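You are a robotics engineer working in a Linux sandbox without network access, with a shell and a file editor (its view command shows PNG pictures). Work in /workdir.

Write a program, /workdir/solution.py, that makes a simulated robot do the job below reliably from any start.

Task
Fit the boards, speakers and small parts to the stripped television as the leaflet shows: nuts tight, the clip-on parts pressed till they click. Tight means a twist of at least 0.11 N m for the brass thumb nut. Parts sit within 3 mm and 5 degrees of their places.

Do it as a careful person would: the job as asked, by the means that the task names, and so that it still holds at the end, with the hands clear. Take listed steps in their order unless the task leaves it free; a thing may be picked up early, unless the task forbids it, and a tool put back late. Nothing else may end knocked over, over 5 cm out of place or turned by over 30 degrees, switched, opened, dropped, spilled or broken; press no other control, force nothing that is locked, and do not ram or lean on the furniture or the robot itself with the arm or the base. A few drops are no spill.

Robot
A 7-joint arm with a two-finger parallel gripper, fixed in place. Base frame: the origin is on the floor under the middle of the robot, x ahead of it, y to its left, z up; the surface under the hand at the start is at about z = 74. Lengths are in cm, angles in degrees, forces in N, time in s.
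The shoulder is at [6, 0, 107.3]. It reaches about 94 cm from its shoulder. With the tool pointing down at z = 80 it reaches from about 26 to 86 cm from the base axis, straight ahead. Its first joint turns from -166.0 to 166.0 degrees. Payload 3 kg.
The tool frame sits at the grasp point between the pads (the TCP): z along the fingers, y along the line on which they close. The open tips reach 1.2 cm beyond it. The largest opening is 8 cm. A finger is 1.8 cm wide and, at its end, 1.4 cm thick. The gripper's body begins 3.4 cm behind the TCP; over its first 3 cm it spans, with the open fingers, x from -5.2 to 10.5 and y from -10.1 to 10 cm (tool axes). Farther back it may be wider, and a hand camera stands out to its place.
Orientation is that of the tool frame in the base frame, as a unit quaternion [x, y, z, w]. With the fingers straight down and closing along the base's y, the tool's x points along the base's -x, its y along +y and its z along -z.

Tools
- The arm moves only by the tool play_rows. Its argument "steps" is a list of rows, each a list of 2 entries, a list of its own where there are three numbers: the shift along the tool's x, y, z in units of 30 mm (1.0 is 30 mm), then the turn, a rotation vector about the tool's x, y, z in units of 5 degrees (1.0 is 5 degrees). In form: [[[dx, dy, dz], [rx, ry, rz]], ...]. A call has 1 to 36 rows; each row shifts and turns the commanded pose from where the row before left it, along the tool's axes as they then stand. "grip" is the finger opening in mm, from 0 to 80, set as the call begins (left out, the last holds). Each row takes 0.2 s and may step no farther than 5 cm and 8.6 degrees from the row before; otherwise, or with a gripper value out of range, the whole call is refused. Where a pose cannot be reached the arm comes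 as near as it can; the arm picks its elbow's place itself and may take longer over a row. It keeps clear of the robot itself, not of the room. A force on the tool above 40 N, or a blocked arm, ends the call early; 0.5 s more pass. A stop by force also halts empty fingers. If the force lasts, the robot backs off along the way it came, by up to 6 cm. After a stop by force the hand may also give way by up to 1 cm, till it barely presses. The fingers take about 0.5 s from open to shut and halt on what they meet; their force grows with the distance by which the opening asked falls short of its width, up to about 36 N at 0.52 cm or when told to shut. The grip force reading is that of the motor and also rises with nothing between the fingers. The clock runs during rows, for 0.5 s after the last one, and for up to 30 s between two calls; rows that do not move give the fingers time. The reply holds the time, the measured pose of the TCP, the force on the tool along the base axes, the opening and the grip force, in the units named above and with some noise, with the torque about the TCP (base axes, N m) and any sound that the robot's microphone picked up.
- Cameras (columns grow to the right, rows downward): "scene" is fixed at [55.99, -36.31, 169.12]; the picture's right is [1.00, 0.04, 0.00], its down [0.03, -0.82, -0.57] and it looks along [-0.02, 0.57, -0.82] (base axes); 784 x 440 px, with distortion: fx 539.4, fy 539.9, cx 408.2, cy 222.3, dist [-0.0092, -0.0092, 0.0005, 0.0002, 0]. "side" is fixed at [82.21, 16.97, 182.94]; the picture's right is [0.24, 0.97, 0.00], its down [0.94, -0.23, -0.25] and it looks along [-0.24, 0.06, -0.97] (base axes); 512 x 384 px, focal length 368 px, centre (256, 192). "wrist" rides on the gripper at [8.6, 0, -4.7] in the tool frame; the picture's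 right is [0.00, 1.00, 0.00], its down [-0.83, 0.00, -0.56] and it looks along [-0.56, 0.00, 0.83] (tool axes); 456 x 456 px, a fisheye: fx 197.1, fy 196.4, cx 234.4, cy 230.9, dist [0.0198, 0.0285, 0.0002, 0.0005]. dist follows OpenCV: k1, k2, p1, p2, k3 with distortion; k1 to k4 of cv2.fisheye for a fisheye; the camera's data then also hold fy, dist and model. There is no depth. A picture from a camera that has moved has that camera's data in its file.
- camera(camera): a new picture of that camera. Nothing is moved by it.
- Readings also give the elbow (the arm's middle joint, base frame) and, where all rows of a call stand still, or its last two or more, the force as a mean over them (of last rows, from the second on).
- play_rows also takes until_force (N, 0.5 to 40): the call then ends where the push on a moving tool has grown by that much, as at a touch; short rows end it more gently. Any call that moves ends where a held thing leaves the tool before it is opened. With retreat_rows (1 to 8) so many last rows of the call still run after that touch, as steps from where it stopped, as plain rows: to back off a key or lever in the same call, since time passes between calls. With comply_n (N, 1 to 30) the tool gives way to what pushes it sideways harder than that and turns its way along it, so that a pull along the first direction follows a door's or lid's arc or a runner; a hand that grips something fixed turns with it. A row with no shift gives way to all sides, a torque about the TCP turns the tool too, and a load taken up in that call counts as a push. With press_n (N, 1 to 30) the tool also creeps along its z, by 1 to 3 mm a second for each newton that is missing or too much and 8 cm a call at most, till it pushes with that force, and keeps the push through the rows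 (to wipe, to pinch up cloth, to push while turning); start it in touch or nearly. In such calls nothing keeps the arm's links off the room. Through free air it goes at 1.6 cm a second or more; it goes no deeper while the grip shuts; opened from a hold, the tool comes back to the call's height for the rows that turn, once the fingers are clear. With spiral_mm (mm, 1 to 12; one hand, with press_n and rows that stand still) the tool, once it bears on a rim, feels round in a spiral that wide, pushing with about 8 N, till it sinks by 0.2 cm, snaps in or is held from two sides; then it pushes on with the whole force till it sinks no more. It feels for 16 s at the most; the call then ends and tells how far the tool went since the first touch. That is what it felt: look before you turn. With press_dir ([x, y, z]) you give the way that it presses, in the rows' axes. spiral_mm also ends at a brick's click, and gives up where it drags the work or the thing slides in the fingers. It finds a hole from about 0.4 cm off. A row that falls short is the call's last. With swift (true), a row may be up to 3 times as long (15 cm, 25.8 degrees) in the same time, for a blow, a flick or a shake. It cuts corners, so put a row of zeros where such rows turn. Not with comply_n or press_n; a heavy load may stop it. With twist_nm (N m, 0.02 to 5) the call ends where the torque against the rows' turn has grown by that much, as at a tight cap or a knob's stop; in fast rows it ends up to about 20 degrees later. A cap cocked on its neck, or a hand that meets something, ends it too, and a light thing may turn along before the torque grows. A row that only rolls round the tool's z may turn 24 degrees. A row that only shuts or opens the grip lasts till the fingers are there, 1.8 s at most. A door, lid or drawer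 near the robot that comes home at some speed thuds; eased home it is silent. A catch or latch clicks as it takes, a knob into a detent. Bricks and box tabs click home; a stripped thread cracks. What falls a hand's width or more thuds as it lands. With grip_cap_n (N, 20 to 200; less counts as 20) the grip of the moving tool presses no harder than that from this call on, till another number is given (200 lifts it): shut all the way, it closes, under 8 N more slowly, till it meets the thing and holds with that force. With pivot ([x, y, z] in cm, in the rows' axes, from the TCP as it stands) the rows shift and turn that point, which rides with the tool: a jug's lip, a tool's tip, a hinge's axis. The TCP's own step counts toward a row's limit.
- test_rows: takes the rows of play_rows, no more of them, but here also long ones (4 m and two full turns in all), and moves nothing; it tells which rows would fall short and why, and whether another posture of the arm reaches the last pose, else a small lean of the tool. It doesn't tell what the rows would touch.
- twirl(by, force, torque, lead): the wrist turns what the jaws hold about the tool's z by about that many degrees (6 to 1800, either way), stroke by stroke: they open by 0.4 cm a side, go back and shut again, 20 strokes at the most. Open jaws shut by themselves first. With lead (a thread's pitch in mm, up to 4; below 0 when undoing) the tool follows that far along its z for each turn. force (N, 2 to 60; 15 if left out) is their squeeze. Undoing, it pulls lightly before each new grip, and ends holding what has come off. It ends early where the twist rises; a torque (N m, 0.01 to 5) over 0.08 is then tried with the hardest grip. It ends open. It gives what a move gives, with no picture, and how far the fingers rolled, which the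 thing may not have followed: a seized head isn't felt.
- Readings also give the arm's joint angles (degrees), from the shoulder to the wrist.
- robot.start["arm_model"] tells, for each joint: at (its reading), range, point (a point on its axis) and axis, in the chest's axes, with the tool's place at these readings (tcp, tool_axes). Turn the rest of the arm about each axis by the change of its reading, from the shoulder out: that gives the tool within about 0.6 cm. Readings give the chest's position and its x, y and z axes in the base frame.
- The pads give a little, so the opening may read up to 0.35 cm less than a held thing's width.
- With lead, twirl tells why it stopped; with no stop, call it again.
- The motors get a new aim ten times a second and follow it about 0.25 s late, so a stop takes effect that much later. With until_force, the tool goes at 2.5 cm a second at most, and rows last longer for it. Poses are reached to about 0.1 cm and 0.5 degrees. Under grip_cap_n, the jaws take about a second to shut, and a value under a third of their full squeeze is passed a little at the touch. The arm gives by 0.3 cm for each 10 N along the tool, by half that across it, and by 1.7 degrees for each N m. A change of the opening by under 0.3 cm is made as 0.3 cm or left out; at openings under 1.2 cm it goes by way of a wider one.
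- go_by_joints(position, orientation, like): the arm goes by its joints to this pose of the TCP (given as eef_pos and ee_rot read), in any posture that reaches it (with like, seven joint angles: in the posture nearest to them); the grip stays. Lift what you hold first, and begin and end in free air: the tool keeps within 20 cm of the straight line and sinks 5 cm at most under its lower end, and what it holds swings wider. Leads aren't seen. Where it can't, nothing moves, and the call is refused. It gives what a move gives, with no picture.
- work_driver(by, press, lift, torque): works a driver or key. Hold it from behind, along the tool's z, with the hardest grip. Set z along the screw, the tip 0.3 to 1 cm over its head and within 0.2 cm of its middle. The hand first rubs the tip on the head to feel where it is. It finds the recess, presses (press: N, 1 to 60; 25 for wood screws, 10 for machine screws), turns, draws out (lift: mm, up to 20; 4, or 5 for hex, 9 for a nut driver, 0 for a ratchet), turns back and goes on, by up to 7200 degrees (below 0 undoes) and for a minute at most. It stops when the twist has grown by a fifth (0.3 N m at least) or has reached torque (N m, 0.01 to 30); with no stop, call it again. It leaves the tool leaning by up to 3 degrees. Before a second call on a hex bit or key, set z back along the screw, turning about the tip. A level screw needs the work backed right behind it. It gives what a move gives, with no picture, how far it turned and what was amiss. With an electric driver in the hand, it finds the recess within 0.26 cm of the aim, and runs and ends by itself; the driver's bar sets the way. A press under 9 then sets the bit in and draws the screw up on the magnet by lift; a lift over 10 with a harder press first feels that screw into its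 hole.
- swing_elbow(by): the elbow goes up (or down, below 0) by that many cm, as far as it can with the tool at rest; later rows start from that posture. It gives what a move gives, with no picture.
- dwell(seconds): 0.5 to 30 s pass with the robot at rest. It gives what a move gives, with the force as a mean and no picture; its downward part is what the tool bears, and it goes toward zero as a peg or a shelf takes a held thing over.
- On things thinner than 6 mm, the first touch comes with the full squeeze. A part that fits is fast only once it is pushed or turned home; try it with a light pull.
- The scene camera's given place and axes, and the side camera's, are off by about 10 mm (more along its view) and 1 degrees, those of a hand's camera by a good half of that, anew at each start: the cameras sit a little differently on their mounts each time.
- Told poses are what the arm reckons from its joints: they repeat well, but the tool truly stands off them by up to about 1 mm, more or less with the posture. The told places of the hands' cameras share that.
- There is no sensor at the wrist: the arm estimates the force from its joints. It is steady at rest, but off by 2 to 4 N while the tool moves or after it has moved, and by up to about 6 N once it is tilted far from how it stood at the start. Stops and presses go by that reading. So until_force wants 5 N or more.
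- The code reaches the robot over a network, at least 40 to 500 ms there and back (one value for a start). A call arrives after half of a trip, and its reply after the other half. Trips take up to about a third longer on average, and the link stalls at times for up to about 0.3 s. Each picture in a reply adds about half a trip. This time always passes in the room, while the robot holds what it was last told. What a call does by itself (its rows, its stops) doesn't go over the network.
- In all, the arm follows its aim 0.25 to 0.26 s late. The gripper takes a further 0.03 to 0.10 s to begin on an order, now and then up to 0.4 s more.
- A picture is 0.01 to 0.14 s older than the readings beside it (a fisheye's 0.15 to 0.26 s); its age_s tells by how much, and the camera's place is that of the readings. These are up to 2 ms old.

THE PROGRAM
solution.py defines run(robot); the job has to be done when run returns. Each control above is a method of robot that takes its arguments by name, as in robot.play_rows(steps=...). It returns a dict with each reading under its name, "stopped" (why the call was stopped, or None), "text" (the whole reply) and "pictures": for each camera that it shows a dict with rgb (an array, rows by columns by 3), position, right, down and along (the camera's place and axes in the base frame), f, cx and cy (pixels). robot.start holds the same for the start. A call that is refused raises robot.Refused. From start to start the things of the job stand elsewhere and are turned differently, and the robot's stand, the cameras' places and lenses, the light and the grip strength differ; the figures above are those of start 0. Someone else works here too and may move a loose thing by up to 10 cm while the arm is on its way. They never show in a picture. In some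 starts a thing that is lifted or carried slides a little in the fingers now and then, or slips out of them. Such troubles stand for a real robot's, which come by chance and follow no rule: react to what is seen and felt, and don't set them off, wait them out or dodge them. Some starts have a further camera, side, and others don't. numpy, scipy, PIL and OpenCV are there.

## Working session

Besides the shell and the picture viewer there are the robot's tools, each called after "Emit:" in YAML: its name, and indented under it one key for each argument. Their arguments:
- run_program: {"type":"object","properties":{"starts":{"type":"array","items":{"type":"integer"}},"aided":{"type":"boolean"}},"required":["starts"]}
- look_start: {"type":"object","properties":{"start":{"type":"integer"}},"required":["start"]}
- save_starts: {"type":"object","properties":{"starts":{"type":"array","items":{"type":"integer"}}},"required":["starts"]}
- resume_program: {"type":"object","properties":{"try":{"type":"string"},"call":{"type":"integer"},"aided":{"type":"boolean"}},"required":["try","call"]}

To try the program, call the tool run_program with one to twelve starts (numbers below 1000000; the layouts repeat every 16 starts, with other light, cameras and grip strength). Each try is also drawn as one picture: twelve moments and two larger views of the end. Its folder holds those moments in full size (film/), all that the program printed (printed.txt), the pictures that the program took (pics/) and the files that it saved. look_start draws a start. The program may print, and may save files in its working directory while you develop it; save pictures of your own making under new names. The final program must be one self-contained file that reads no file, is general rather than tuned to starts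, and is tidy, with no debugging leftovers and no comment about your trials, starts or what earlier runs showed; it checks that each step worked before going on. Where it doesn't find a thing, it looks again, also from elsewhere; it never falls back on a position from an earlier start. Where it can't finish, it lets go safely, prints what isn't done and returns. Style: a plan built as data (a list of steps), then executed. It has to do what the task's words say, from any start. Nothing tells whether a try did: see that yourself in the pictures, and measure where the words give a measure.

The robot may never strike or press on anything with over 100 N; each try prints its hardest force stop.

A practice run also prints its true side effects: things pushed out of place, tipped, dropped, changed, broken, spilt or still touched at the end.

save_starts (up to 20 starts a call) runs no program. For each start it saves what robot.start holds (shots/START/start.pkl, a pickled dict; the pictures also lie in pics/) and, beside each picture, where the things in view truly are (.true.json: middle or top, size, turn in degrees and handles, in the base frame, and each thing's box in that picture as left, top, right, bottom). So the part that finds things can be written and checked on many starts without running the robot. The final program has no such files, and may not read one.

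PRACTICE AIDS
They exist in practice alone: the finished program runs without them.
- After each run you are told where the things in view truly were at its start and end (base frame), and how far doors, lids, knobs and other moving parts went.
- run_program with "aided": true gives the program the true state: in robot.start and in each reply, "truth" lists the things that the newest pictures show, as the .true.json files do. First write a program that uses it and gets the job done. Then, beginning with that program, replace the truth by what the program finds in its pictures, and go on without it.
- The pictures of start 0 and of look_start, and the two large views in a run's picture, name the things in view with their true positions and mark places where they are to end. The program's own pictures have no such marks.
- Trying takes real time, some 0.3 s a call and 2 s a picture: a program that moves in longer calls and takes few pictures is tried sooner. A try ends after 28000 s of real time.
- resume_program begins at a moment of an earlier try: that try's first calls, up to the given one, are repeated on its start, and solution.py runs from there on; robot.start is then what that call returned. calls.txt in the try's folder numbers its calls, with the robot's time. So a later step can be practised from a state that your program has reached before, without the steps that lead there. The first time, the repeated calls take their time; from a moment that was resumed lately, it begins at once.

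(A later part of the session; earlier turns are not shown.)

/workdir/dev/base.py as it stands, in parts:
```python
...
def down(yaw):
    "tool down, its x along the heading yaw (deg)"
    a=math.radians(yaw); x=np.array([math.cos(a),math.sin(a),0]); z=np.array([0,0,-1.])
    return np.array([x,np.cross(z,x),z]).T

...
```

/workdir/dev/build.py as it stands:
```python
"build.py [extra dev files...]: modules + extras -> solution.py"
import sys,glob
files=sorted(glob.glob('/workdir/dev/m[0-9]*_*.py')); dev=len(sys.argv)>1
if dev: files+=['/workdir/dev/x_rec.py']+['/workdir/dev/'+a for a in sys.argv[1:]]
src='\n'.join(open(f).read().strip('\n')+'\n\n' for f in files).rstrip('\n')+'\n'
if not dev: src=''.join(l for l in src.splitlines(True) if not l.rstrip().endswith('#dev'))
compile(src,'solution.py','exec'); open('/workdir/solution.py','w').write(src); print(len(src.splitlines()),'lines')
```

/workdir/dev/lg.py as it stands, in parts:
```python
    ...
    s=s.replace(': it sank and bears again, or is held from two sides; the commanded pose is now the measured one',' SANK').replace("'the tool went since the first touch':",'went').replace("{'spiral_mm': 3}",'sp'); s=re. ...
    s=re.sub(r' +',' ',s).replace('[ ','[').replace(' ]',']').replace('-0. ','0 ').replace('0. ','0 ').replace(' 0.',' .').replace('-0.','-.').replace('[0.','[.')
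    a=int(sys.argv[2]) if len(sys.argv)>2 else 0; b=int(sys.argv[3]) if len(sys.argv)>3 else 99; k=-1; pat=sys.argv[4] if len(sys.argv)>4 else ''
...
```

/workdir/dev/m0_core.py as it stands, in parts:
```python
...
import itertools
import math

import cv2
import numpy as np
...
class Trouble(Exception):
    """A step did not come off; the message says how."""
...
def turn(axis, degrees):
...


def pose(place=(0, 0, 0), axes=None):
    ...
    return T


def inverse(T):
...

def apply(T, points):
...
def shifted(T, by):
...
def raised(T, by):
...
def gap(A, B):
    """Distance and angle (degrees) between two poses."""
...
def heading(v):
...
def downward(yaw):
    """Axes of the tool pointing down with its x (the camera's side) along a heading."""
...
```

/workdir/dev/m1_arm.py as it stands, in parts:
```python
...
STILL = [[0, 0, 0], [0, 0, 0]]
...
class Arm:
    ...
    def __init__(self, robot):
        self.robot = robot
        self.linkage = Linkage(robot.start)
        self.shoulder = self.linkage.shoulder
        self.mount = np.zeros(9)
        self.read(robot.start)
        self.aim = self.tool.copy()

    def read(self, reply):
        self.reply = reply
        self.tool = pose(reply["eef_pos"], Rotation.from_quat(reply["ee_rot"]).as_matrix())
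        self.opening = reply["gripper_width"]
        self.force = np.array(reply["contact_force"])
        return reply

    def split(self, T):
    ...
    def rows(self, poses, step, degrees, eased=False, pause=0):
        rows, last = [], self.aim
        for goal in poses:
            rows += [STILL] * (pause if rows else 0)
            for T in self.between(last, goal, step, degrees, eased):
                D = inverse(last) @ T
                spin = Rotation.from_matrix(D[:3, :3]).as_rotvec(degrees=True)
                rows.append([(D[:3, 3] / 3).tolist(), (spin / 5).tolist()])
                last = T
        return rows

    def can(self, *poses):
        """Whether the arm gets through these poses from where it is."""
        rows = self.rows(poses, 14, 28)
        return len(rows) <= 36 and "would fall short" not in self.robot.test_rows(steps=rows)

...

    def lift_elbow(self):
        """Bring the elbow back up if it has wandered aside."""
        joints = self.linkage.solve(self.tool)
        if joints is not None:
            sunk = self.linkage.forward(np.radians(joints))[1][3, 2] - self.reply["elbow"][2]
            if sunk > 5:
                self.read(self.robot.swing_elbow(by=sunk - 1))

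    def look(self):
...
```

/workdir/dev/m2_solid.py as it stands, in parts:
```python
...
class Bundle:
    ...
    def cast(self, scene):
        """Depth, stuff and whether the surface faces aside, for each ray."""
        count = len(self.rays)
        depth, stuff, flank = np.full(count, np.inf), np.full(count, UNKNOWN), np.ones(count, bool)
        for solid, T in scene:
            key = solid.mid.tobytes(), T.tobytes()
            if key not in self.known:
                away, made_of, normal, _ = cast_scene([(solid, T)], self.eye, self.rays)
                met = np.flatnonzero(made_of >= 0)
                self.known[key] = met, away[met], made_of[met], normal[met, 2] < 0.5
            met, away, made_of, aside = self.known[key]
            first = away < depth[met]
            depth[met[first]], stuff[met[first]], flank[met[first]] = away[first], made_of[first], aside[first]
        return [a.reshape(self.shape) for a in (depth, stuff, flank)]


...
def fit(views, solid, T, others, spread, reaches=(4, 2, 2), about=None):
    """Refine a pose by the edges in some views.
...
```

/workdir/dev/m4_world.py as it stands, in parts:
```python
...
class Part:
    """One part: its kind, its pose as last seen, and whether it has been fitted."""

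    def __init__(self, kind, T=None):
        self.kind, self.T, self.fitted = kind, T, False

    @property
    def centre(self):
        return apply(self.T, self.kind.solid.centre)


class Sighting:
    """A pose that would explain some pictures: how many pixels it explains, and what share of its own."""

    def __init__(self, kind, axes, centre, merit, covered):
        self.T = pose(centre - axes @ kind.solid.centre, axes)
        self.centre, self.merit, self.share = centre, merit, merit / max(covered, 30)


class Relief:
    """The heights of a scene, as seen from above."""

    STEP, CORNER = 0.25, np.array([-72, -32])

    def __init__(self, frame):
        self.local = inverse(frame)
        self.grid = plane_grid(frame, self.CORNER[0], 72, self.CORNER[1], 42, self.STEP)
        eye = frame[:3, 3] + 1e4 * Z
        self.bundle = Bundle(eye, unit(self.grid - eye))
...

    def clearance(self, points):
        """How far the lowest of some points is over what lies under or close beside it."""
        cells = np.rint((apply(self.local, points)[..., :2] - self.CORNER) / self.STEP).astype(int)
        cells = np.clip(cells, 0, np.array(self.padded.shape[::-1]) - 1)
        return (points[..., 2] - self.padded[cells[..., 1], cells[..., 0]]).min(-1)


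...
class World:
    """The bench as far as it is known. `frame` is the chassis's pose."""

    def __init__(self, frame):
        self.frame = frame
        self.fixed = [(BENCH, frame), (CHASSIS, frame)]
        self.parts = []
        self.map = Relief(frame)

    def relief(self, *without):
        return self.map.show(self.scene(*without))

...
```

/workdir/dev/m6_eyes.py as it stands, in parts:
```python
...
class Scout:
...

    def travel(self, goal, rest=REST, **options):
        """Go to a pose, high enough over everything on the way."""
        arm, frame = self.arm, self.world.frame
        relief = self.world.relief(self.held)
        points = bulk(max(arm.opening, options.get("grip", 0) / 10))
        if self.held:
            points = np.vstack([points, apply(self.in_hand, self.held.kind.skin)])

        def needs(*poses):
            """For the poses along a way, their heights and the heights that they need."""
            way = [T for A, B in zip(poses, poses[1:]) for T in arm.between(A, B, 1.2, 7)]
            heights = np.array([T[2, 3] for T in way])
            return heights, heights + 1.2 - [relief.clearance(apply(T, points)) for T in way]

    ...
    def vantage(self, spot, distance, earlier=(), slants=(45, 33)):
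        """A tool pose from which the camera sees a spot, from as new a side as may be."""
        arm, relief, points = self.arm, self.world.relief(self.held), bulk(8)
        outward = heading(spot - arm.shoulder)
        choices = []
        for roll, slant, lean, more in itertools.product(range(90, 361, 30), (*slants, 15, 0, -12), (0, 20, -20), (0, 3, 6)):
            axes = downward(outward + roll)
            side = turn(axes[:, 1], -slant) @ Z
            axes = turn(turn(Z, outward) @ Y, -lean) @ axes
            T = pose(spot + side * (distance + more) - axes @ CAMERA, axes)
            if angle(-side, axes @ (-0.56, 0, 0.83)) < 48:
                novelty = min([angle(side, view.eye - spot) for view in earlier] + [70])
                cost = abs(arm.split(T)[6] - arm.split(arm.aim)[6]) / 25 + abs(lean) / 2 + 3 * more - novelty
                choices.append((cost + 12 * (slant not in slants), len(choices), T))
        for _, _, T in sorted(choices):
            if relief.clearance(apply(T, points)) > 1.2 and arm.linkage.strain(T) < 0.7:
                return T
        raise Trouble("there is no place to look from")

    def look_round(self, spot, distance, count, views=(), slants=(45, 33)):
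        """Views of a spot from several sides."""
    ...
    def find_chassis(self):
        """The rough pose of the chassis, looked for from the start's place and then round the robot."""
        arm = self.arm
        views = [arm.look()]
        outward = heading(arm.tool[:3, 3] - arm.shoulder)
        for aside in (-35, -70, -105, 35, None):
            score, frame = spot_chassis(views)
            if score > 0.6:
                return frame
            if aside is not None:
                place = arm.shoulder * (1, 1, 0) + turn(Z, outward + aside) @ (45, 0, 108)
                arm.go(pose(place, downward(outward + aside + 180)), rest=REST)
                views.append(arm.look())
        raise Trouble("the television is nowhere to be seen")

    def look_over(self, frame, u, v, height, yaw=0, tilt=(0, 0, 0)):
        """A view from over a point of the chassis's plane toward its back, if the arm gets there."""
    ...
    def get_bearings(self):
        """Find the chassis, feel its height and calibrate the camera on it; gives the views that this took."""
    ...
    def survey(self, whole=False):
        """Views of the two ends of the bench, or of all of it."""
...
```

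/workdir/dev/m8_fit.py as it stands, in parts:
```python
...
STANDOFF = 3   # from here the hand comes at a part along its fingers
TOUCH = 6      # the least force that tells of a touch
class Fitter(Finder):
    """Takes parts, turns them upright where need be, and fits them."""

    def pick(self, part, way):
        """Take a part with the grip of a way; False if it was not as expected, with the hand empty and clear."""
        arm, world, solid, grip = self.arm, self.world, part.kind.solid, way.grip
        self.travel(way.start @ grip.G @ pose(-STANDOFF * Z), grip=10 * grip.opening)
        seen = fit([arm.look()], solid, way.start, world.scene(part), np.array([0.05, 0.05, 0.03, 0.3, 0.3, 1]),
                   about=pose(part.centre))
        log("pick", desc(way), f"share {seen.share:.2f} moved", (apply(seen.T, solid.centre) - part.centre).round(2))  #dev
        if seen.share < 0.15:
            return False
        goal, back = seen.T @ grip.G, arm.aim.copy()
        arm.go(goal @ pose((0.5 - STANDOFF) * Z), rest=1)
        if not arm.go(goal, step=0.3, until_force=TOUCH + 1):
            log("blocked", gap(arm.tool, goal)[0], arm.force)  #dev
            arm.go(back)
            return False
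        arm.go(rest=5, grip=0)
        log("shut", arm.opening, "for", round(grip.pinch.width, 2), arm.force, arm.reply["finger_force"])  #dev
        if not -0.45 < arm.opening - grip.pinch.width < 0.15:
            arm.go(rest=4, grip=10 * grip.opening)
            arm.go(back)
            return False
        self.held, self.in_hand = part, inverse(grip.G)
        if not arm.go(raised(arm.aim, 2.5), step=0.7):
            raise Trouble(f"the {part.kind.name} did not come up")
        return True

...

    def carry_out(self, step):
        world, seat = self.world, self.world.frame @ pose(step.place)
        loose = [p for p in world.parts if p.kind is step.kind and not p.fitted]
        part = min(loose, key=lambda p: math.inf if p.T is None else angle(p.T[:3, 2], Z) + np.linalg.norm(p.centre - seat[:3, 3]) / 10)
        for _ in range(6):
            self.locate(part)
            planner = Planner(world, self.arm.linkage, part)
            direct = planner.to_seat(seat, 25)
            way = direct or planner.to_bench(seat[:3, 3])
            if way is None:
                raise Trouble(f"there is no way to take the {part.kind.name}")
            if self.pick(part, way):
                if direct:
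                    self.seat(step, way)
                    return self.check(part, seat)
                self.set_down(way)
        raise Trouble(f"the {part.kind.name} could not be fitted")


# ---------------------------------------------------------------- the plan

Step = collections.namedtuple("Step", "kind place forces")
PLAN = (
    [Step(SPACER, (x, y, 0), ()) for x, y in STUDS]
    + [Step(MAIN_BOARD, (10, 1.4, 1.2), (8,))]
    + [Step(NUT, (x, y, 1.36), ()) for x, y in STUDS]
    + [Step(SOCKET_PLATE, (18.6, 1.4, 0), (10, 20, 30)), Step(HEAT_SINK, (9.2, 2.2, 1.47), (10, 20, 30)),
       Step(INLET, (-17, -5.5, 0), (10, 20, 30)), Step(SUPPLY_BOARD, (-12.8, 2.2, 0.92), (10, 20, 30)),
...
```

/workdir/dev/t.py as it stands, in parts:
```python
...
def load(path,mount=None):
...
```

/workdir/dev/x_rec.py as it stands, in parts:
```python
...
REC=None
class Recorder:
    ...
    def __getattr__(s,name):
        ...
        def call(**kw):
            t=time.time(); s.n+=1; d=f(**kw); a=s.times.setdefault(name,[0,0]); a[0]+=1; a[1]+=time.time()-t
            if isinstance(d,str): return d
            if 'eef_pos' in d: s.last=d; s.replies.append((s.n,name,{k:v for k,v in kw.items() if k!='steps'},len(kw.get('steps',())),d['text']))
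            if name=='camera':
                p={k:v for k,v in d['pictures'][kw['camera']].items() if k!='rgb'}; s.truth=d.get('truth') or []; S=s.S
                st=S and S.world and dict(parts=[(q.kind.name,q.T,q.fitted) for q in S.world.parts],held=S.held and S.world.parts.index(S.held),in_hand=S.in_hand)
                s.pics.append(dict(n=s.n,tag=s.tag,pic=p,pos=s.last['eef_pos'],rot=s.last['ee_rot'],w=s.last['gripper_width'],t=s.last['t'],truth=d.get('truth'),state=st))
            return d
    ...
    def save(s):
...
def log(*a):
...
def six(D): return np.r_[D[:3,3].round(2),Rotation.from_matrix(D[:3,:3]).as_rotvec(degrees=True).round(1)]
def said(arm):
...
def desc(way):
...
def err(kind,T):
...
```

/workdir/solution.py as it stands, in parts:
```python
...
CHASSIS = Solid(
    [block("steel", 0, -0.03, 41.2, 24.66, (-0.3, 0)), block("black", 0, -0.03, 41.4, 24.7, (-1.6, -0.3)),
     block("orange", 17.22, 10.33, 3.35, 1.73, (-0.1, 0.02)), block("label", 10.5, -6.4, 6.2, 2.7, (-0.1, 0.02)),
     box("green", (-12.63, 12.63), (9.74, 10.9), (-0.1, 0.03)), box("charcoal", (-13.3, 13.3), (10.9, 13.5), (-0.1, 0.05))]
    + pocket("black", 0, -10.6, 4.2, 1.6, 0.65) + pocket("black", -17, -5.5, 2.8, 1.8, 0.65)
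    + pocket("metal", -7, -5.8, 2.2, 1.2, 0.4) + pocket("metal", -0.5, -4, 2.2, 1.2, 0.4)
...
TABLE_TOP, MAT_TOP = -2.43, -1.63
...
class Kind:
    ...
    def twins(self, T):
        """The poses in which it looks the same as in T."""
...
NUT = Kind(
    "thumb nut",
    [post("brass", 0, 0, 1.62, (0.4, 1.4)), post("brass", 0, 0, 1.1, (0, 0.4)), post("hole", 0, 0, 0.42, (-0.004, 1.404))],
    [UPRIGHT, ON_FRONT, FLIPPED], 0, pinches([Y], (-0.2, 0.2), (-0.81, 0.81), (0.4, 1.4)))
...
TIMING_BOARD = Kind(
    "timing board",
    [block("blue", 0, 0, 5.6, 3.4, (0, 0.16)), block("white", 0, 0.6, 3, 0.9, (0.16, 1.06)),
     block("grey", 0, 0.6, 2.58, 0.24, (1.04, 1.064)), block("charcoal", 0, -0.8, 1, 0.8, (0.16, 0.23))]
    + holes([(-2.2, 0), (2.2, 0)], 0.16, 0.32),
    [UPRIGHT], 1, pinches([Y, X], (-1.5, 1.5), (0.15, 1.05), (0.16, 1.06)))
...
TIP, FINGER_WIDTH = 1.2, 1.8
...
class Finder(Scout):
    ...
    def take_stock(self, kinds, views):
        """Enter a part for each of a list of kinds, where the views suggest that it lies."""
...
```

```bash
cd /workdir; python - <<'EOF'
import re
def sub(p,a,b,n=1):
    s=open(p).read(); assert a in s,(p,a); open(p,'w').write(s.replace(a,b) if n==0 else s.replace(a,b,n))
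p='dev/m1_arm.py'
sub(p,'''        self.read(robot.start)
        self.aim = self.tool.copy()
''','''        self.sounds = []
        self.read(robot.start)
''')
sub(p,'''        self.force = np.array(reply["contact_force"])
''','''        self.force = np.array(reply["contact_force"])
        self.sounds += re.findall("[a-z]+", str(reply.get("heard", "")))
''')
sub(p,"rows, last = [], self.aim","rows, last = [], self.tool")
s=open(p).read(); a=s.index('    def can('); b=s.index('    def lift_elbow')
s=s[:a]+'''    def play(self, rows, **options):
        """Play any number of rows; False if they were stopped."""
        for at in range(0, len(rows), 36):
            if self.read(self.robot.play_rows(steps=rows[at:at + 36], **options))["stopped"]:
                return False
        return True

    def go(self, *poses, step=4.5, degrees=8.0, eased=False, rest=0, **options):
        """Move through poses; False if the move was stopped or fell short."""
        done = self.play(self.rows(poses, step, degrees, eased, pause=1) + [STILL] * rest, **options)
        distance, off = gap(self.tool, poses[-1])
        return done and distance < 0.8 and off < 3

    def grip(self, opening):
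        return self.play([STILL] * 4, grip=round(10 * float(opening), 1))

    def press(self, force, **options):
        """Push straight down."""
        return self.play([STILL] * 10, press_n=force, press_dir=(-self.tool[2, :3]).tolist(), **options)

    def roll(self, degrees, pace=22, sink=0, **options):
        """Turn the tool about its z, clockwise from behind, while it goes on by `sink`."""
        count = math.ceil(abs(degrees) / pace)
        return self.play([[[0, 0, sink / 3 / count], [0, 0, degrees / 5 / count]]] * count, **options)

'''+s[b:]; open(p,'w').write(s)
sub('dev/m0_core.py','import math\n','import math\nimport re\n')
sub('dev/m6_eyes.py','arm.aim','arm.tool',0)
p='dev/m4_world.py'
sub(p,'''"""The bench as far as it is known. `frame` is the chassis's pose."""''','''"""The bench as far as it is known. `frame` is the pose in which the chassis was first found."""''')
sub(p,'''    def relief(self, *without):''','''    @property
    def chassis(self):
        return self.fixed[1][1]

    def follow_chassis(self, views, besides=()):
        """The chassis lies loose: fit it to some views, and take the fitted parts along. Whether it was found."""
        others = [thing for thing in self.scene() if thing[0] is not CHASSIS] + list(besides)
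        about = pose(views[0].tool[:3, 3] * (1, 1, 0) + self.chassis[2, 3] * Z)
        seen = fit(views, CHASSIS, self.chassis, others, np.array([0.1, 0.1, 0.03, 0.01, 0.01, 0.2]), about=about)
        if seen.share < 0.4:
            wide = fit(views, CHASSIS, self.chassis, others, np.array([1, 1, 0.03, 0.01, 0.01, 3]), (20, 12, 6, 3, 2), about)
            seen = max(seen, wide, key=lambda f: f.share)
        log("tv", f"{seen.share:.2f}", (apply(seen.T @ inverse(self.chassis), about[:3, 3]) - about[:3, 3]).round(2), six(inverse(self.frame) @ seen.T)[[0, 1, 5]])  #dev
        if seen.share > 0.2:
            move = pose(seen.T[:3, 3] * (1, 1, 0) + self.frame[2, 3] * Z, turn(Z, heading(seen.T[:3, 0]))) @ inverse(self.chassis)
            self.fixed[1] = CHASSIS, move @ self.chassis
            for part in self.parts:
                if part.fitted:
                    part.T = move @ part.T
        return seen.share > 0.2

    def relief(self, *without):''')
sub(p,'''    def clearance(self, points):
        """How far the lowest of some points is over what lies under or close beside it."""''','''    def clearance(self, points, at_least=0):
        """How far the lowest of some points is over what lies under or close beside it, or over a given height."""''')
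sub(p,"return (points[..., 2] - self.padded[cells[..., 1], cells[..., 0]]).min(-1)","return (points[..., 2] - np.maximum(self.padded[cells[..., 1], cells[..., 0]], at_least)).min(-1)")
p='dev/m2_solid.py'
sub(p,'''        for solid, T in scene:
            key =''','''        if len(self.known) > 3 * len(scene):
            self.known.clear()
        for solid, T in scene:
            key =''')
p='dev/m6_eyes.py'
sub(p,"relief.clearance(apply(T, points)) for T in way]","relief.clearance(apply(T, points), self.clutter) for T in way]")
sub(p,"if relief.clearance(apply(T, points)) > 1.2 and","if relief.clearance(apply(T, points), self.clutter) > 1.2 and")
sub(p,'''    def travel(self''','''    @property
    def clutter(self):
        """The height up to which a part may stand where none is known."""
        return self.world.frame[2, 3] + MAT_TOP + 1.8

    def travel(self''')
sub(p,"(*slants, 15, 0, -12), (0, 20, -20), (0, 3, 6))","(*slants, 15, 0, -12), (0, 20, -20), (0, 1.5, 3, 6))")
s=open('dev/m8_fit.py').read(); a=s.index('    def pick('); b=s.index('    def carry_out')
s=s[:a]+'''    def creep(self, goal, way):
        """Come to a pose along a way in short moves, each of which steers out what the joints' friction has left."""
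        return all(self.arm.go(shifted(goal, -way * left)) for left in (0.6, 0.3, 0))

    def pick(self, part, way):
        """Take a part with the grip of a way; False if it was not as expected, with the hand empty and clear."""
        arm, world, solid, grip = self.arm, self.world, part.kind.solid, way.grip
        self.travel(way.start @ grip.G @ pose(-STANDOFF * Z), grip=round(10 * grip.opening, 1))
        seen = fit([arm.look()], solid, way.start, world.scene(part), np.array([0.05, 0.05, 0.03, 0.3, 0.3, 1]),
                   about=pose(part.centre))
        log("pick", desc(way), f"share {seen.share:.2f} moved", (apply(seen.T, solid.centre) - part.centre).round(2))  #dev
        if seen.share < 0.15:
            return False
        goal, back = seen.T @ grip.G, arm.tool
        for left in (1.8, 0.7, 0):
            if not arm.go(goal @ pose(-left * Z), step=0.3, until_force=TOUCH + 2):
                log("blocked", gap(arm.tool, goal)[0], arm.force)  #dev
                if gap(arm.tool, goal)[0] > 0.25:
                    arm.go(back)
                    return False
        arm.grip(0)
        log("shut", arm.opening, "for", round(grip.pinch.width, 2), six(inverse(goal) @ arm.tool), arm.reply["finger_force"])  #dev
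        if not -0.45 < arm.opening - grip.pinch.width < 0.15:
            arm.grip(grip.opening)
            arm.go(back)
            return False
        off = inverse(arm.tool) @ goal
        self.held, self.in_hand = part, pose(off[:3, 3] * (1, 0, 1)) @ inverse(grip.G)
        if not arm.go(raised(arm.tool, 2.5), step=0.7):
            raise Trouble(f"the {part.kind.name} did not come up")
        return True

    def hover(self, step, goal):
        """Bring the held part over its goal and look; gives the tool's pose for the goal, and the free way down."""
        arm, world, part = self.arm, self.world, self.held
        lift = 1.3 - min(world.relief(part).clearance(apply(goal, part.kind.skin)), 0)
        self.travel(raised(goal, lift) @ inverse(self.in_hand))
        view, before = arm.look(), world.chassis
        scene = world.scene(part)
        held = fit([view], part.kind.solid, arm.tool @ self.in_hand, scene, np.array([0.03, 0.05, 0.04, 0.5, 1.5, 0.5]),
                   about=arm.tool)
        wide = fit([view], part.kind.solid, arm.tool @ self.in_hand, scene, np.array([0.15, 0.05, 0.4, 0.5, 8, 0.5]), (10, 5, 2, 2), about=arm.tool)  #dev
        log("hover", f"held {held.share:.2f}", six(inverse(arm.tool) @ held.T @ inverse(self.in_hand)), f"wide {wide.share:.2f}", six(inverse(arm.tool) @ wide.T @ inverse(self.in_hand))[[0, 2, 4]], err(part.kind, held.T))  #dev
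        if wide.share > 1.3 * held.share: held = wide  #dev
        part.T = held.T
        world.follow_chassis([view])
        self.in_hand = inverse(arm.tool) @ held.T
        return world.chassis @ inverse(before) @ goal @ inverse(self.in_hand), lift - 1.3

    def let_go(self, grip):
        """Open the fingers and draw them back."""
        arm, part = self.arm, self.held
        part.T, self.held = arm.tool @ self.in_hand, None
        arm.grip(grip.opening)
        log("open", arm.force, arm.sounds)  #dev
        arm.go(arm.tool @ pose(-STANDOFF * Z), step=0.8)

    def set_down(self, way):
        """Put the held part down on the mat."""
        arm = self.arm
        goal = way.goal @ inverse(self.in_hand)
        self.travel(raised(goal, 1.3), rest=2)
        arm.go(raised(goal, -0.5), step=0.15, until_force=TOUCH)
        log("set down", round(arm.tool[2, 3] - goal[2, 3], 2), arm.force)  #dev
        self.let_go(way.grip)

    def seat(self, step, way):
        """Put the held part in its place and make it fast."""
        arm, part = self.arm, self.held
        goal, rise = self.hover(step, way.goal)
        arm.sounds.clear()
        self.creep(raised(goal, rise + 0.3), -Z)
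        log("over", (arm.tool[:3, 3] - goal[:3, 3]).round(2), round(rise, 2))  #dev
        arm.go(raised(goal, -0.3), step=0.12, until_force=TOUCH)
        log("down", (arm.tool[:3, 3] - goal[:3, 3]).round(2), said(arm))  #dev
        if step.kind is NUT:
            return self.screw(step, goal, way)
        if arm.tool[2, 3] - goal[2, 3] > 0.2:
            arm.press(9, spiral_mm=3)
            log("spiral", (arm.tool[:3, 3] - goal[:3, 3]).round(2), said(arm))  #dev
        for force in step.forces:
            if "snap" not in arm.sounds:
                arm.press(force)
                log("press", force, (arm.tool[:3, 3] - goal[:3, 3]).round(2), said(arm))  #dev
        arm.play([STILL] * 2)  #dev
        log("rest", (arm.tool[:3, 3] - goal[:3, 3]).round(2), said(arm))  #dev
        self.let_go(way.grip)
        if len(step.forces) > 1 and (arm.sounds or ["none"])[-1] != "snap":
            self.thumb(part)

    def thumb(self, part):
        """Press a part home with the shut fingers."""
        arm, solid = self.arm, part.kind.solid
        top = pose(apply(part.T, Z * solid.top(np.zeros(3))) + TIP * Z, downward(heading(arm.tool[:3, 0])))
        arm.go(raised(top, 2))
        arm.grip(0)
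        self.creep(raised(top, 0.4), -Z)
        arm.go(raised(top, -1), step=0.12, until_force=TOUCH)
        for force in (12, 20, 28, 34):
            arm.press(force)
            log("thumb", force, (arm.tool[:3, 3] - top[:3, 3]).round(2), said(arm))  #dev
            if arm.sounds[-1:] == ["snap"]:
                break
        arm.go(raised(arm.tool, STANDOFF), step=0.8)

    def check(self, part, seat):
        views = self.look_round(apply(seat, part.kind.solid.centre), 9.5 + 1.1 * part.kind.solid.radius, 2)
        part.fitted = True
        before = self.world.chassis
        self.world.follow_chassis(views)
        seat = self.world.chassis @ inverse(before) @ seat
        seen = fit(views, part.kind.solid, seat, self.world.scene(part), np.array([0.2] * 3 + [4] * 3), (6, 3, 2))
        log("check", f"{seen.share:.2f}", six(inverse(seat) @ min(part.kind.twins(seen.T), key=lambda T: gap(T, seat)[1])), err(part.kind, seen.T), self.arm.sounds)  #dev
        part.T = seen.T

'''+s[b:]
s=s.replace("world, seat = self.world, self.world.frame @ pose(step.place)","world, seat = self.world, self.world.chassis @ pose(step.place)")
s=s.replace('''            if self.pick(part, way):
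                if direct:
                    self.seat(step, way)
                    return self.check(part, seat)
                self.set_down(way)
''','''            try:
                if self.pick(part, way):
                    if direct:
                        self.seat(step, way)
                        return self.check(part, world.chassis @ pose(step.place))
                    self.set_down(way)
            except Trouble as trouble:
                log("trouble", trouble, self.arm.opening)  #dev
                if self.arm.opening > 0.2 or not self.held:
                    raise
                part.T, self.held = raised(self.arm.tool @ self.in_hand, -2.5), None
''').replace("(10, 20, 30)","(10, 15, 20, 25, 30)").replace("Step(TIMING_BOARD, (-2, 5.2, 0.4), (10, 15, 20, 25, 30))","Step(TIMING_BOARD, (-2, 5.2, 0.4), (10, 15))")
open('dev/m8_fit.py','w').write(s)
sub('dev/x_rec.py',"held=S.held and","frame=S.world.chassis,held=S.held and")
EOF
cat > dev/e12.py <<'EOF'
import os
def screw(self,step,goal,way):
    arm=self.arm; k=sum(p.fitted and p.kind is NUT for p in self.world.parts); stud=(goal@self.in_hand)[:3,3]
    def show(n,look=False):
        y=''
        if look:
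            arm.look(); t=min([t for t in REC.truth if 'nut' in t['name']] or [dict(centre=[0,0,0],yaw=0)],key=lambda t:np.linalg.norm(stud-t['centre'])); y=(t['centre'][2],t['yaw'])
        log(n,(arm.tool[:3,3]-stud).round(2),'q7',arm.reply['joint angles'][6],'hd',round(heading(arm.tool[:3,0])),'Mz',arm.reply['moment'][2],said(arm),y)
    def back(height):
        arm.grip(2.25); arm.roll(-190-arm.reply['joint angles'][6])
        arm.go(pose(stud+height*Z,downward(heading(arm.tool[:3,0])))); show('back')
    show('start',True)
    arm.roll(100-arm.reply['joint angles'][6],pace=12,press_n=6); show('first',True)
    for n in range(11):
        back(2.0)
        arm.grip(1.38 if k==1 else 0)
        free=arm.roll(100-arm.reply['joint angles'][6],sink=.08,**({} if k==2 else dict(twist_nm=.1 if k==3 else .15))); show('stroke',n==0 or n>5)
        if not free and n>4: break
    back(2.0); arm.grip(0); show('shut',True)
    for tw in (.1,.15,.2):
        arm.roll(30,pace=1.5,twist_nm=tw); show(f'slow{tw}',True)
    arm.grip(2.25); show('open')
    if k==0: arm.read(arm.robot.twirl(by=30,lead=.7,torque=.16)); show('twirl',True)
    self.let_go(way.grip)
Fitter.screw=screw
def run(robot):
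    R=Recorder(robot); S=R.S=Fitter(R); print(os.getcwd())
    which=range(9) if robot.start['eef_pos'][1]<30 or robot.start['arm_model'] is None else range(9,20)
    x=[t for t in robot.start['truth'] if 'main board' in t['name']]
    nuts=not x or x[0]['centre'][1]<0 or abs(x[0]['centre'][0]-87.8)<.3
    which=[0,1,2,3,4,5,6,7,8,10] if nuts else [0,1,9,11,12,13,14,15,16,17,18,19]
    V=S.get_bearings()+S.survey(); S.take_stock([s.kind for s in PLAN],V)
    for i in which:
        step=PLAN[i]; R.tag=i; log('==',i,step.kind.name,round(time.time()-R.t0))
        try: S.carry_out(step)
        except Exception as e:
            log('FAIL',repr(e) if isinstance(e,Trouble) else traceback.format_exc())
            if S.held: S.held=None; S.arm.grip(8)
            S.arm.go(raised(S.arm.tool,5))
        R.save()
    S.look_over(S.world.frame,0,-12,22); R.save(); print(R.times,round(time.time()-R.t0))
EOF
python dev/build.py e12.py; grep -n 'aim' solution.py; grep -n "main board" v/truth.txt | cut -c1-20 | head -3; python - <<'EOF'
import json,glob
for s in range(16):
    t=[x for f in glob.glob(f'/workdir/shots/{s}/pics/*.true.json') for x in (lambda d:d if isinstance(d,list) else d.get('things',d.get('truth',[])))(json.load(open(f))) if 'main' in x['name'] and 'board' in x['name']]
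    print(s,t and t[0].get('centre'),end='; ')
EOF
```

```text
1730 lines
9:   green main boar
26:   green main boa
43:   green main boa
0 [85.7, 17.1, 76.8]; 1 [72.2, -33.4, 76.5]; 2 [85.5, 16.3, 76.2]; 3 [87.8, 17.6, 76.4]; 4 [88.4, 28.8, 76.3]; 5 [85.6, 14.1, 76.4]; 6 [85.1, 34.9, 76.2]; 7 [78.4, 25.6, 76.3]; 8 [78.8, 8.2, 76.7]; 9 [82.2, 21.4, 76.4]; 10 [76.0, 7.8, 76.3]; 11 [70.0, -31.7, 76.8]; 12 [80.8, 17.2, 76.8]; 13 [87.4, 5.1, 76.3]; 14 [88.2, 16.7, 76.0]; 15 [80.1, 18.9, 76.1]; 
```

Emit:
run_program:
  starts: [1,3,5,9,12]
  aided: true

```text
start 1: the program ran to its end; ended at 1090 s after 595 calls; force stops 0; side effects: none; picture: runs/017_start1/film.png
truly, at the start (base frame, cm): nylon spacer middle [38.1, 18.3, 74.6], turned -81.0 degrees; nylon spacer middle [45.6, 21.6, 75.4], turned 172.0 degrees; nylon spacer middle [38.9, -10.2, 74.6], turned -150.0 degrees; nylon spacer middle [44.6, -7.9, 75.4], turned 156.0 degrees; green main board middle [72.2, -33.4, 76.5], turned -169.0 degrees; blue timing board middle [57.2, 43.0, 76.3], turned -90.0 degrees; brass thumb nut middle [38.9, 10.5, 74.7], turned -133.0 degrees; brass thumb nut middle [41.3, 2.9, 75.5], turned 47.0 degrees; brass thumb nut middle [37.9, -15.6, 74.7], turned -22.0 degrees; brass thumb nut middle [42.7, -13.2, 75.5], turned 84.0 degrees; black heat sink middle [56.0, -31.8, 75.6], turned 79.0 degrees; brown supply board middle [67.1, 42.7, 76.8], turned -172.0 degrees; tin shield middle [65.2, 29.3, 75.8], turned 157.0 degrees; small speaker middle [53.0, 33.5, 76.0], turned -94.0 degrees; small speaker middle [39.0, -31.9, 75.9], turned -113.0 degrees; white mains inlet middle [46.8, 32.2, 75.7], turned 151.0 degrees
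truly, at the end (base frame, cm): nylon spacer middle [60.5, -2.0, 77.0], turned -78.0 degrees; green main board middle [64.7, -7.8, 78.6], turned -87.0 degrees; blue timing board middle [57.2, 43.0, 76.3], turned -90.0 degrees; brass thumb nut middle [60.9, -14.0, 78.4], turned -159.0 degrees; brass thumb nut middle [60.5, -2.0, 78.4], turned -19.0 degrees; brass thumb nut middle [67.1, -15.7, 77.1], turned -178.0 degrees; brass thumb nut middle [68.5, -1.7, 78.8], turned 107.0 degrees; black heat sink middle [65.5, -7.0, 78.7], turned 92.0 degrees; brown supply board middle [67.1, 42.7, 76.8], turned -172.0 degrees; tin shield middle [65.2, 29.3, 75.8], turned 157.0 degrees; small speaker middle [53.0, 33.5, 76.0], turned -94.0 degrees; small speaker middle [39.0, -31.9, 75.9], turned -113.0 degrees; white mains inlet middle [46.8, 32.2, 75.7], turned 151.0 degrees; red key block middle [39.1, 36.6, 75.6], turned 7.0 degrees; yellow cable saddle middle [38.8, 40.6, 75.0], turned -109.0 degrees; yellow cable saddle middle [68.8, -21.3, 75.4], turned -73.0 degrees
/workdir/runs/017_start1
{'camera': [152, 177.07805347442627], 'play_rows': [442, 1385.6488902568817], 'twirl': [1, 2.575031280517578]} 1677

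start 3: the program ran to its end; ended at 1028 s after 569 calls; force stops 0; side effects: none; picture: runs/017_start3/film.png
truly, at the start (base frame, cm): nylon spacer middle [38.1, 31.3, 75.4], turned -107.0 degrees; nylon spacer middle [38.5, 22.6, 74.6], turned 29.0 degrees; nylon spacer middle [34.9, 34.6, 75.4], turned 76.0 degrees; nylon spacer middle [29.9, 32.2, 74.6], turned -143.0 degrees; green main board middle [87.8, 17.6, 76.4], turned 161.0 degrees; blue timing board middle [20.6, 67.3, 76.3], turned -45.0 degrees; brass thumb nut middle [24.9, 42.1, 75.5], turned -151.0 degrees; brass thumb nut middle [41.2, 19.4, 74.7], turned -126.0 degrees; brass thumb nut middle [46.1, 19.0, 75.5], turned -27.0 degrees; brass thumb nut middle [53.8, 16.3, 75.5], turned 0.0 degrees; black heat sink middle [57.0, 8.1, 75.6], turned -122.0 degrees; brown supply board middle [37.2, 68.7, 76.8], turned -62.0 degrees; tin shield middle [28.6, 60.5, 75.8], turned -81.0 degrees; small speaker middle [22.0, 55.2, 76.0], turned -45.0 degrees; small speaker middle [65.4, 12.4, 76.0], turned -45.0 degrees; white mains inlet middle [16.0, 61.4, 75.7], turned -45.0 degrees
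truly, at the end (base frame, cm): green main board middle [58.8, 35.5, 78.6], turned -45.0 degrees; blue timing board middle [20.6, 67.3, 76.3], turned -45.0 degrees; brass thumb nut middle [60.1, 28.5, 78.6], turned 72.0 degrees; brass thumb nut middle [57.3, 42.6, 78.5], turned -9.0 degrees; brass thumb nut middle [65.8, 34.1, 78.4], turned -63.0 degrees; brass thumb nut middle [51.6, 37.0, 78.4], turned -52.0 degrees; black heat sink middle [58.8, 36.7, 78.7], turned -45.0 degrees; brown supply board middle [37.2, 68.7, 76.8], turned -62.0 degrees; tin shield middle [28.6, 60.5, 75.8], turned -81.0 degrees; small speaker middle [22.0, 55.2, 76.0], turned -45.0 degrees; small speaker middle [65.4, 12.4, 76.0], turned -45.0 degrees; white mains inlet middle [16.0, 61.4, 75.7], turned -45.0 degrees; red key block middle [16.1, 51.8, 75.7], turned 32.0 degrees; yellow cable saddle middle [24.3, 47.4, 75.4], turned 27.0 degrees; yellow cable saddle middle [72.3, 12.9, 75.4], turned -133.0 degrees; black socket plate middle [71.9, 3.3, 76.5], turned -45.0 degrees
/workdir/runs/017_start3
{'camera': [133, 162.7014865875244], 'play_rows': [434, 1847.5275886058807], 'swing_elbow': [1, 0.9078717231750488], 'twirl': [1, 12.815417528152466]} 2127

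start 5: the program ran to its end; ended at 924 s after 438 calls; force stops 0; side effects: none; picture: runs/017_start5/film.png
truly, at the start (base frame, cm): nylon spacer middle [26.9, 35.0, 74.6], turned -123.0 degrees; nylon spacer middle [23.2, 37.2, 74.6], turned 134.0 degrees; nylon spacer middle [40.0, 23.9, 75.4], turned -113.0 degrees; nylon spacer middle [25.7, 43.3, 75.4], turned 75.0 degrees; green main board middle [85.6, 14.1, 76.4], turned -67.0 degrees; blue timing board middle [20.6, 67.3, 76.3], turned -45.0 degrees; brass thumb nut middle [39.2, 30.2, 75.5], turned -177.0 degrees; brass thumb nut middle [31.7, 30.2, 74.7], turned -112.0 degrees; brass thumb nut middle [52.0, 14.4, 75.5], turned -2.0 degrees; brass thumb nut middle [36.7, 27.5, 75.5], turned -159.0 degrees; black heat sink middle [69.4, 22.8, 75.6], turned 50.0 degrees; brown supply board middle [27.2, 77.5, 76.4], turned -3.0 degrees; tin shield middle [32.7, 62.3, 75.8], turned -170.0 degrees; small speaker middle [22.0, 55.2, 76.0], turned -45.0 degrees; small speaker middle [60.5, 4.3, 76.0], turned -120.0 degrees; white mains inlet middle [19.2, 63.3, 75.7], turned 133.0 degrees
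truly, at the end (base frame, cm): nylon spacer middle [58.0, 42.3, 77.0], turned -68.0 degrees; nylon spacer middle [23.2, 37.2, 74.6], turned 134.0 degrees; nylon spacer middle [40.0, 23.9, 75.4], turned -113.0 degrees; nylon spacer middle [66.5, 33.9, 77.0], turned 70.0 degrees; green main board middle [85.6, 14.1, 76.4], turned -67.0 degrees; blue timing board middle [53.6, 46.4, 77.3], turned -45.0 degrees; brass thumb nut middle [39.3, 30.2, 75.5], turned -177.0 degrees; brass thumb nut middle [31.7, 30.2, 74.7], turned -112.0 degrees; brass thumb nut middle [52.0, 14.4, 75.5], turned -2.0 degrees; brass thumb nut middle [36.7, 27.5, 75.5], turned -159.0 degrees; black heat sink middle [69.4, 22.9, 75.6], turned 50.0 degrees; brown supply board middle [27.2, 77.5, 76.4], turned -3.0 degrees; tin shield middle [53.6, 46.4, 77.4], turned 135.0 degrees; small speaker middle [35.6, 42.5, 77.6], turned -45.0 degrees; small speaker middle [52.6, 25.6, 77.6], turned -45.0 degrees; white mains inlet middle [35.4, 49.5, 77.5], turned 135.0 degrees
/workdir/runs/017_start5
{'camera': [116, 149.78376245498657], 'play_rows': [321, 1024.615519285202]} 1303

start 9: the program ran to its end; ended at 1021 s after 503 calls; force stops 0; side effects: none; picture: runs/017_start9/film.png
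truly, at the start (base frame, cm): nylon spacer middle [29.5, 32.2, 75.4], turned 21.0 degrees; nylon spacer middle [39.0, 18.1, 75.4], turned 128.0 degrees; nylon spacer middle [40.7, 21.0, 75.4], turned 111.0 degrees; nylon spacer middle [31.4, 25.5, 75.4], turned -117.0 degrees; green main board middle [82.2, 21.4, 76.4], turned -1.0 degrees; blue timing board middle [17.1, 63.8, 76.3], turned -45.0 degrees; brass thumb nut middle [36.7, 26.1, 75.5], turned 30.0 degrees; brass thumb nut middle [41.4, 15.2, 75.5], turned 68.0 degrees; brass thumb nut middle [25.5, 31.0, 75.5], turned 110.0 degrees; brass thumb nut middle [51.3, 12.0, 75.5], turned -73.0 degrees; black heat sink middle [69.9, 11.9, 75.6], turned -82.0 degrees; brown supply board middle [24.0, 71.2, 76.8], turned 136.0 degrees; tin shield middle [24.2, 56.0, 75.8], turned -45.0 degrees; small speaker middle [18.4, 51.7, 76.0], turned -45.0 degrees; small speaker middle [81.1, 5.9, 76.0], turned 133.0 degrees; white mains inlet middle [28.8, 60.3, 75.7], turned 142.0 degrees
truly, at the end (base frame, cm): nylon spacer middle [29.5, 32.2, 75.4], turned 21.0 degrees; nylon spacer middle [39.3, 21.3, 75.4], turned -9.0 degrees; nylon spacer middle [63.4, 29.6, 77.0], turned 117.0 degrees; nylon spacer middle [31.4, 25.5, 75.4], turned -117.0 degrees; green main board middle [82.2, 21.4, 76.4], turned -1.0 degrees; blue timing board middle [50.1, 43.0, 77.3], turned -45.0 degrees; brass thumb nut middle [36.7, 26.1, 75.5], turned 30.0 degrees; brass thumb nut middle [41.4, 15.2, 75.5], turned 68.0 degrees; brass thumb nut middle [25.5, 31.1, 75.5], turned 110.0 degrees; brass thumb nut middle [51.4, 12.0, 75.5], turned -73.0 degrees; black heat sink middle [70.0, 12.0, 75.6], turned -82.0 degrees; brown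 supply board middle [40.3, 48.5, 78.7], turned -45.0 degrees; tin shield middle [50.1, 43.0, 77.4], turned -45.0 degrees; small speaker middle [32.1, 39.1, 77.6], turned -45.0 degrees; small speaker middle [49.1, 22.1, 77.6], turned -45.0 degrees; white mains inlet middle [31.9, 46.0, 77.5], turned 135.0 degrees
/workdir/runs/017_start9
{'camera': [121, 144.44234371185303], 'play_rows': [378, 1164.7744915485382], 'swing_elbow': [2, 2.2752959728240967]} 1437

start 12: the program ran to its end; ended at 1247 s after 566 calls; force stops 0; side effects: none; picture: runs/017_start12/film.png
truly, at the start (base frame, cm): nylon spacer middle [28.0, 26.2, 74.6], turned 40.0 degrees; nylon spacer middle [35.3, 26.8, 75.4], turned 90.0 degrees; nylon spacer middle [32.6, 25.0, 75.4], turned 46.0 degrees; nylon spacer middle [45.8, 8.2, 74.6], turned -97.0 degrees; green main board middle [80.8, 17.2, 76.8], turned 101.0 degrees; blue timing board middle [20.6, 60.2, 76.3], turned -45.0 degrees; brass thumb nut middle [29.3, 34.8, 75.5], turned -62.0 degrees; brass thumb nut middle [34.8, 18.3, 74.7], turned 98.0 degrees; brass thumb nut middle [38.2, 20.8, 75.5], turned 112.0 degrees; brass thumb nut middle [52.5, 8.6, 75.5], turned -45.0 degrees; black heat sink middle [54.5, 3.7, 75.6], turned 16.0 degrees; brown supply board middle [32.7, 66.3, 77.1], turned 174.0 degrees; tin shield middle [27.7, 52.5, 75.8], turned -45.0 degrees; small speaker middle [22.0, 48.1, 76.0], turned -45.0 degrees; small speaker middle [79.2, -7.1, 75.2], turned -162.0 degrees; white mains inlet middle [14.9, 53.2, 75.7], turned 9.0 degrees
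truly, at the end (base frame, cm): nylon spacer middle [66.5, 26.8, 77.0], turned 23.0 degrees; nylon spacer middle [35.3, 26.8, 75.4], turned 90.0 degrees; nylon spacer middle [58.0, 35.3, 77.0], turned 46.0 degrees; nylon spacer middle [45.8, 8.2, 74.6], turned -97.0 degrees; green main board middle [80.8, 17.2, 76.8], turned 101.0 degrees; blue timing board middle [53.5, 39.4, 77.3], turned -45.0 degrees; brass thumb nut middle [29.3, 34.8, 75.5], turned -62.0 degrees; brass thumb nut middle [34.8, 18.3, 74.7], turned 98.0 degrees; brass thumb nut middle [38.2, 20.8, 75.5], turned 112.0 degrees; brass thumb nut middle [52.5, 8.6, 75.5], turned -45.0 degrees; black heat sink middle [54.5, 3.8, 75.6], turned 16.0 degrees; brown supply board middle [43.8, 44.9, 78.7], turned -45.0 degrees; tin shield middle [53.6, 39.4, 77.4], turned -45.0 degrees; small speaker middle [35.5, 35.5, 77.6], turned -45.0 degrees; small speaker middle [52.5, 18.5, 77.6], turned -45.0 degrees; white mains inlet middle [35.4, 42.4, 77.5], turned -45.0 degrees
/workdir/runs/017_start12
{'camera': [147, 197.5906445980072], 'play_rows': [416, 1366.7766389846802], 'swing_elbow': [2, 2.7339913845062256]} 1712
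```

```bash
cd /workdir; sed -i "s/^    s=re.sub(r' +',' ',s)/    s=re.sub(r': the (twist|torque)[^{(\\\\n]*',' TW ',s)\n    s=re.sub(r' +',' ',s)/" dev/lg.py; python dev/lg.py 017_start1 5 6 | cut -c1-150
```

```text
# 017_start1
208 409 == 5 thumb nut 491
214 420 identify thumb nut .65/0.45/0.15 t1/0 e[-.1 0 .]
216 424 pick axY o2.8 G[0 0 1.6] sl0 tilt1 c0.15 share .42 moved [.01 0 -.]
220 430 shut 1.5 for 1.62 [-.03 -.01 .05 -.1 .3 .3] 39.2
223 436 hover held .39 [-.02 .07 -.03 0 .6 .] wide .40 [-.06 0 .9] t1/1 e[-.1 0 -.]
223 436 tv .54 [0 .01 -.01] [-.01 0 .]
226 439 over [0 .01 .88] .54
227 440 down [-.01 -.04 .4] F[-2. 1. 1.] w1.5 stop 5
228 440 start [.05 -.08 1.94] q7 -35.2 hd -135 Mz .1 F[-2. 1. 1.] w1.5 stop 5 (78.9, 83.0)
230 444 first [.07 -.06 1.92] q7 81.0 hd 89 Mz .18 F[-6. 2. 6.] w1.5 (78.8, -53.0)
233 449 back [.01 -.05 1.89] q7 -154.8 hd 1 Mz -.11 F[-1. -4. 1.] w2.3
236 455 stroke [-.07 0 1.8] q7 67.7 hd 106 Mz -.05 F[-4. 0 2.] w0.0 (78.8, 110.0)
239 460 back [.01 .03 1.96] q7 -156.8 hd 3 Mz -.04 F[-2. -1. -.] w2.21
241 465 stroke [-.01 .1 1.92] q7 66.5 hd 107 Mz .11 F[-1. -1. 1.] w0.0
244 471 back [-.1 .01 2.] q7 -156.9 hd 3 Mz -.06 F[-4. -2. -.] w2.21
246 477 stroke [-.02 -.04 1.87] q7 67.0 hd 106 Mz .08 F[-2. -3. 2.] w0.0
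249 483 back [-.07 -.03 2.04] q7 -156.8 hd 3 Mz -.08 F[-3. -2. 2.] w2.21
251 486 stroke [.01 .02 1.9] q7 -99.7 hd -61 Mz .07 F[-2. -1. .] w0.0 stop 5 TW
254 490 back [.01 -.06 2.03] q7 -180.6 hd 30 Mz .07 F[-2. -1. 1.] w2.21
256 495 stroke [.08 -.03 1.91] q7 65.2 hd 109 Mz .0 F[-3. -3. 1.] w0.0
259 500 back [-.03 -.06 1.97] q7 -157.5 hd 4 Mz .05 F[-3. -1. 2.] w2.21
261 505 stroke [-.01 -.05 1.91] q7 67.3 hd 106 Mz .04 F[-2. -2. 1.] w0.0
264 510 back [.01 -.04 2.] q7 -156.5 hd 4 Mz -.05 F[-2. -1. .] w2.21
267 514 stroke [-.04 -.03 1.97] q7 -85.2 hd -78 Mz -.05 F[-2. -2. 1.] w0.0 stop 5 TW (78.8, 110.0)
270 518 back [.02 -.03 1.96] q7 -179.0 hd 27 Mz -.01 F[-2. -1. 1.] w2.21
272 520 shut [.01 -.02 2.] q7 -178.6 hd 27 Mz .01 F[-2. -1. -1.] w0.0 (78.8, 110.0)
274 527 slow0.1 [.01 .04 2.03] q7 -151.7 hd -3 Mz -.05 F[0 -2. 1.] w0.0 (78.8, 110.0)
276 534 slow0.15 [-.05 -.03 1.98] q7 -124.7 hd -33 Mz .07 F[-3. 0 -.] w0.0 (78.8, 110.0)
278 539 slow0.2 [0 -.05 1.97] q7 -97.8 hd -63 Mz .04 F[-1. -3. -1.] w0.0 (78.8, 110.0)
279 540 open [0 -.06 1.97] q7 -97.8 hd -63 Mz .04 F[-1. -3. -.] w2.21
281 543 twirl [0 -.06 1.97] q7 -97.8 hd -63 Mz .03 F[-1. -3. -.] w0.0 the jaws are shut, and hold nothing {'fingers rolled': .0, 'strokes': 0} (78.8, 
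282 545 open [-1.3 -2.6 -.6] []
287 553 tv .06 [.45 .11 .47] [-.55 .65 -6.]
287 553 check .08 [.04 -.04 .11 -3.8 -.4 .] t4/0 e[-3.9 0 -.2] []
287 553 == 6 thumb nut 673
293 566 identify thumb nut .83/0.43/0.20 t1/0 e[-.1 0 .]
295 570 pick axY o2.8 G[0 0 1.8] sl0 tilt1 c0.41 share .37 moved [0 -.03 .]
299 576 shut 1.4 for 1.62 [.07 .01 0 -.2 -.1 .2] 39.2
302 582 hover held .41 [-.01 .03 -.01 0 .1 -.] wide .41 [-.01 -.01 .2] t0/1 e[-.1 0 -.]
302 582 tv .29 [3.24 -.1 .09] [.54 2.06 4.3]
305 586 over [.1 -.01 .83] .54
306 588 down [.05 -.04 .54] F[-2. -2. -.] w1.4 stop 9
307 588 start [-.02 -.07 2.32] q7 -10.1 hd -176 Mz .11 F[-2. -2. -.] w1.4 stop 9 (79.0, -18.0)
309 591 first [.04 -.12 2.28] q7 85.0 hd 74 Mz .08 F[-5. -3. 8.] w1.4 (79.0, -128.0)
312 597 back [.03 .03 2.] q7 -156.6 hd -11 Mz .04 F[-2. -3. .] w2.21
315 602 stroke [-.04 .02 1.85] q7 68.7 hd 92 Mz .09 F[-2. -1. -1.] w1.4 (77.1, -177.0)
318 607 back [.02 .06 1.99] q7 -158.1 hd -9 Mz .04 F[-2. -1. -.] w2.21
320 611 stroke [.02 .1 1.85] q7 69.5 hd 92 Mz .1 F[-2. 0 .] w1.4
323 617 back [0 -.1 2.] q7 -159.4 hd -8 Mz .03 F[-1. -2. -1.] w2.21
325 622 stroke [-.08 -.02 1.84] q7 69.9 hd 92 Mz .09 F[-3. -2. -.] w1.4
328 627 back [.06 .04 1.98] q7 -159.2 hd -8 Mz -.07 F[-1. -1. -.] w2.21
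330 631 stroke [.01 .13 1.86] q7 -91.2 hd -84 Mz .13 F[1. -1. -1.] w1.4 stop 4 TW
333 635 back [.03 -.16 2.01] q7 -180.3 hd 15 Mz -.07 F[-1. -2. -1.] w2.21
335 641 stroke [-.04 -.14 1.91] q7 68.1 hd 94 Mz -.03 F[-2. 0 1.] w1.4
338 646 back [0 .03 2.01] q7 -160.0 hd -7 Mz -.1 F[-4. -1. 1.] w2.21
340 651 stroke [-.01 -.01 1.95] q7 -43.9 hd -137 Mz -.01 F[-1. -1. -1.] w1.4 stop 8 TW
343 655 back [-.09 -.07 2.] q7 -174.9 hd 10 Mz -.05 F[0 -2. 2.] w2.21
345 657 shut [-.02 -.11 2.02] q7 -175.0 hd 10 Mz -.09 F[-2. -1. 1.] w0.0 (77.1, -178.0)
347 659 slow0.1 [-.02 -.14 2.03] q7 -169.9 hd 4 Mz -.02 F[-1. -2. -.] w0.0 stop 5 TW (77.1, -178.0)
349 664 slow0.15 [.01 -.11 2.] q7 -143.1 hd -26 Mz .07 F[-1. -3. -1.] w0.0 (77.1, -178.0)
351 668 slow0.2 [0 -.15 2.07] q7 -116.0 hd -56 Mz .09 F[-1. -1. -1.] w0.0 (77.1, -178.0)
352 670 open [-.01 -.14 2.03] q7 -116.1 hd -56 Mz .08 F[-1. -1. -1.] w2.21
353 672 open [-.8 -1.4 -.7] []
358 680 tv .17 [-.3 -.61 -.25] [1.13 1.81 4.1]
358 680 check .09 [-.11 -.03 -.03 -2.3 5. -4.2] t6/90 e[1.6 2.8 1.4] []
```

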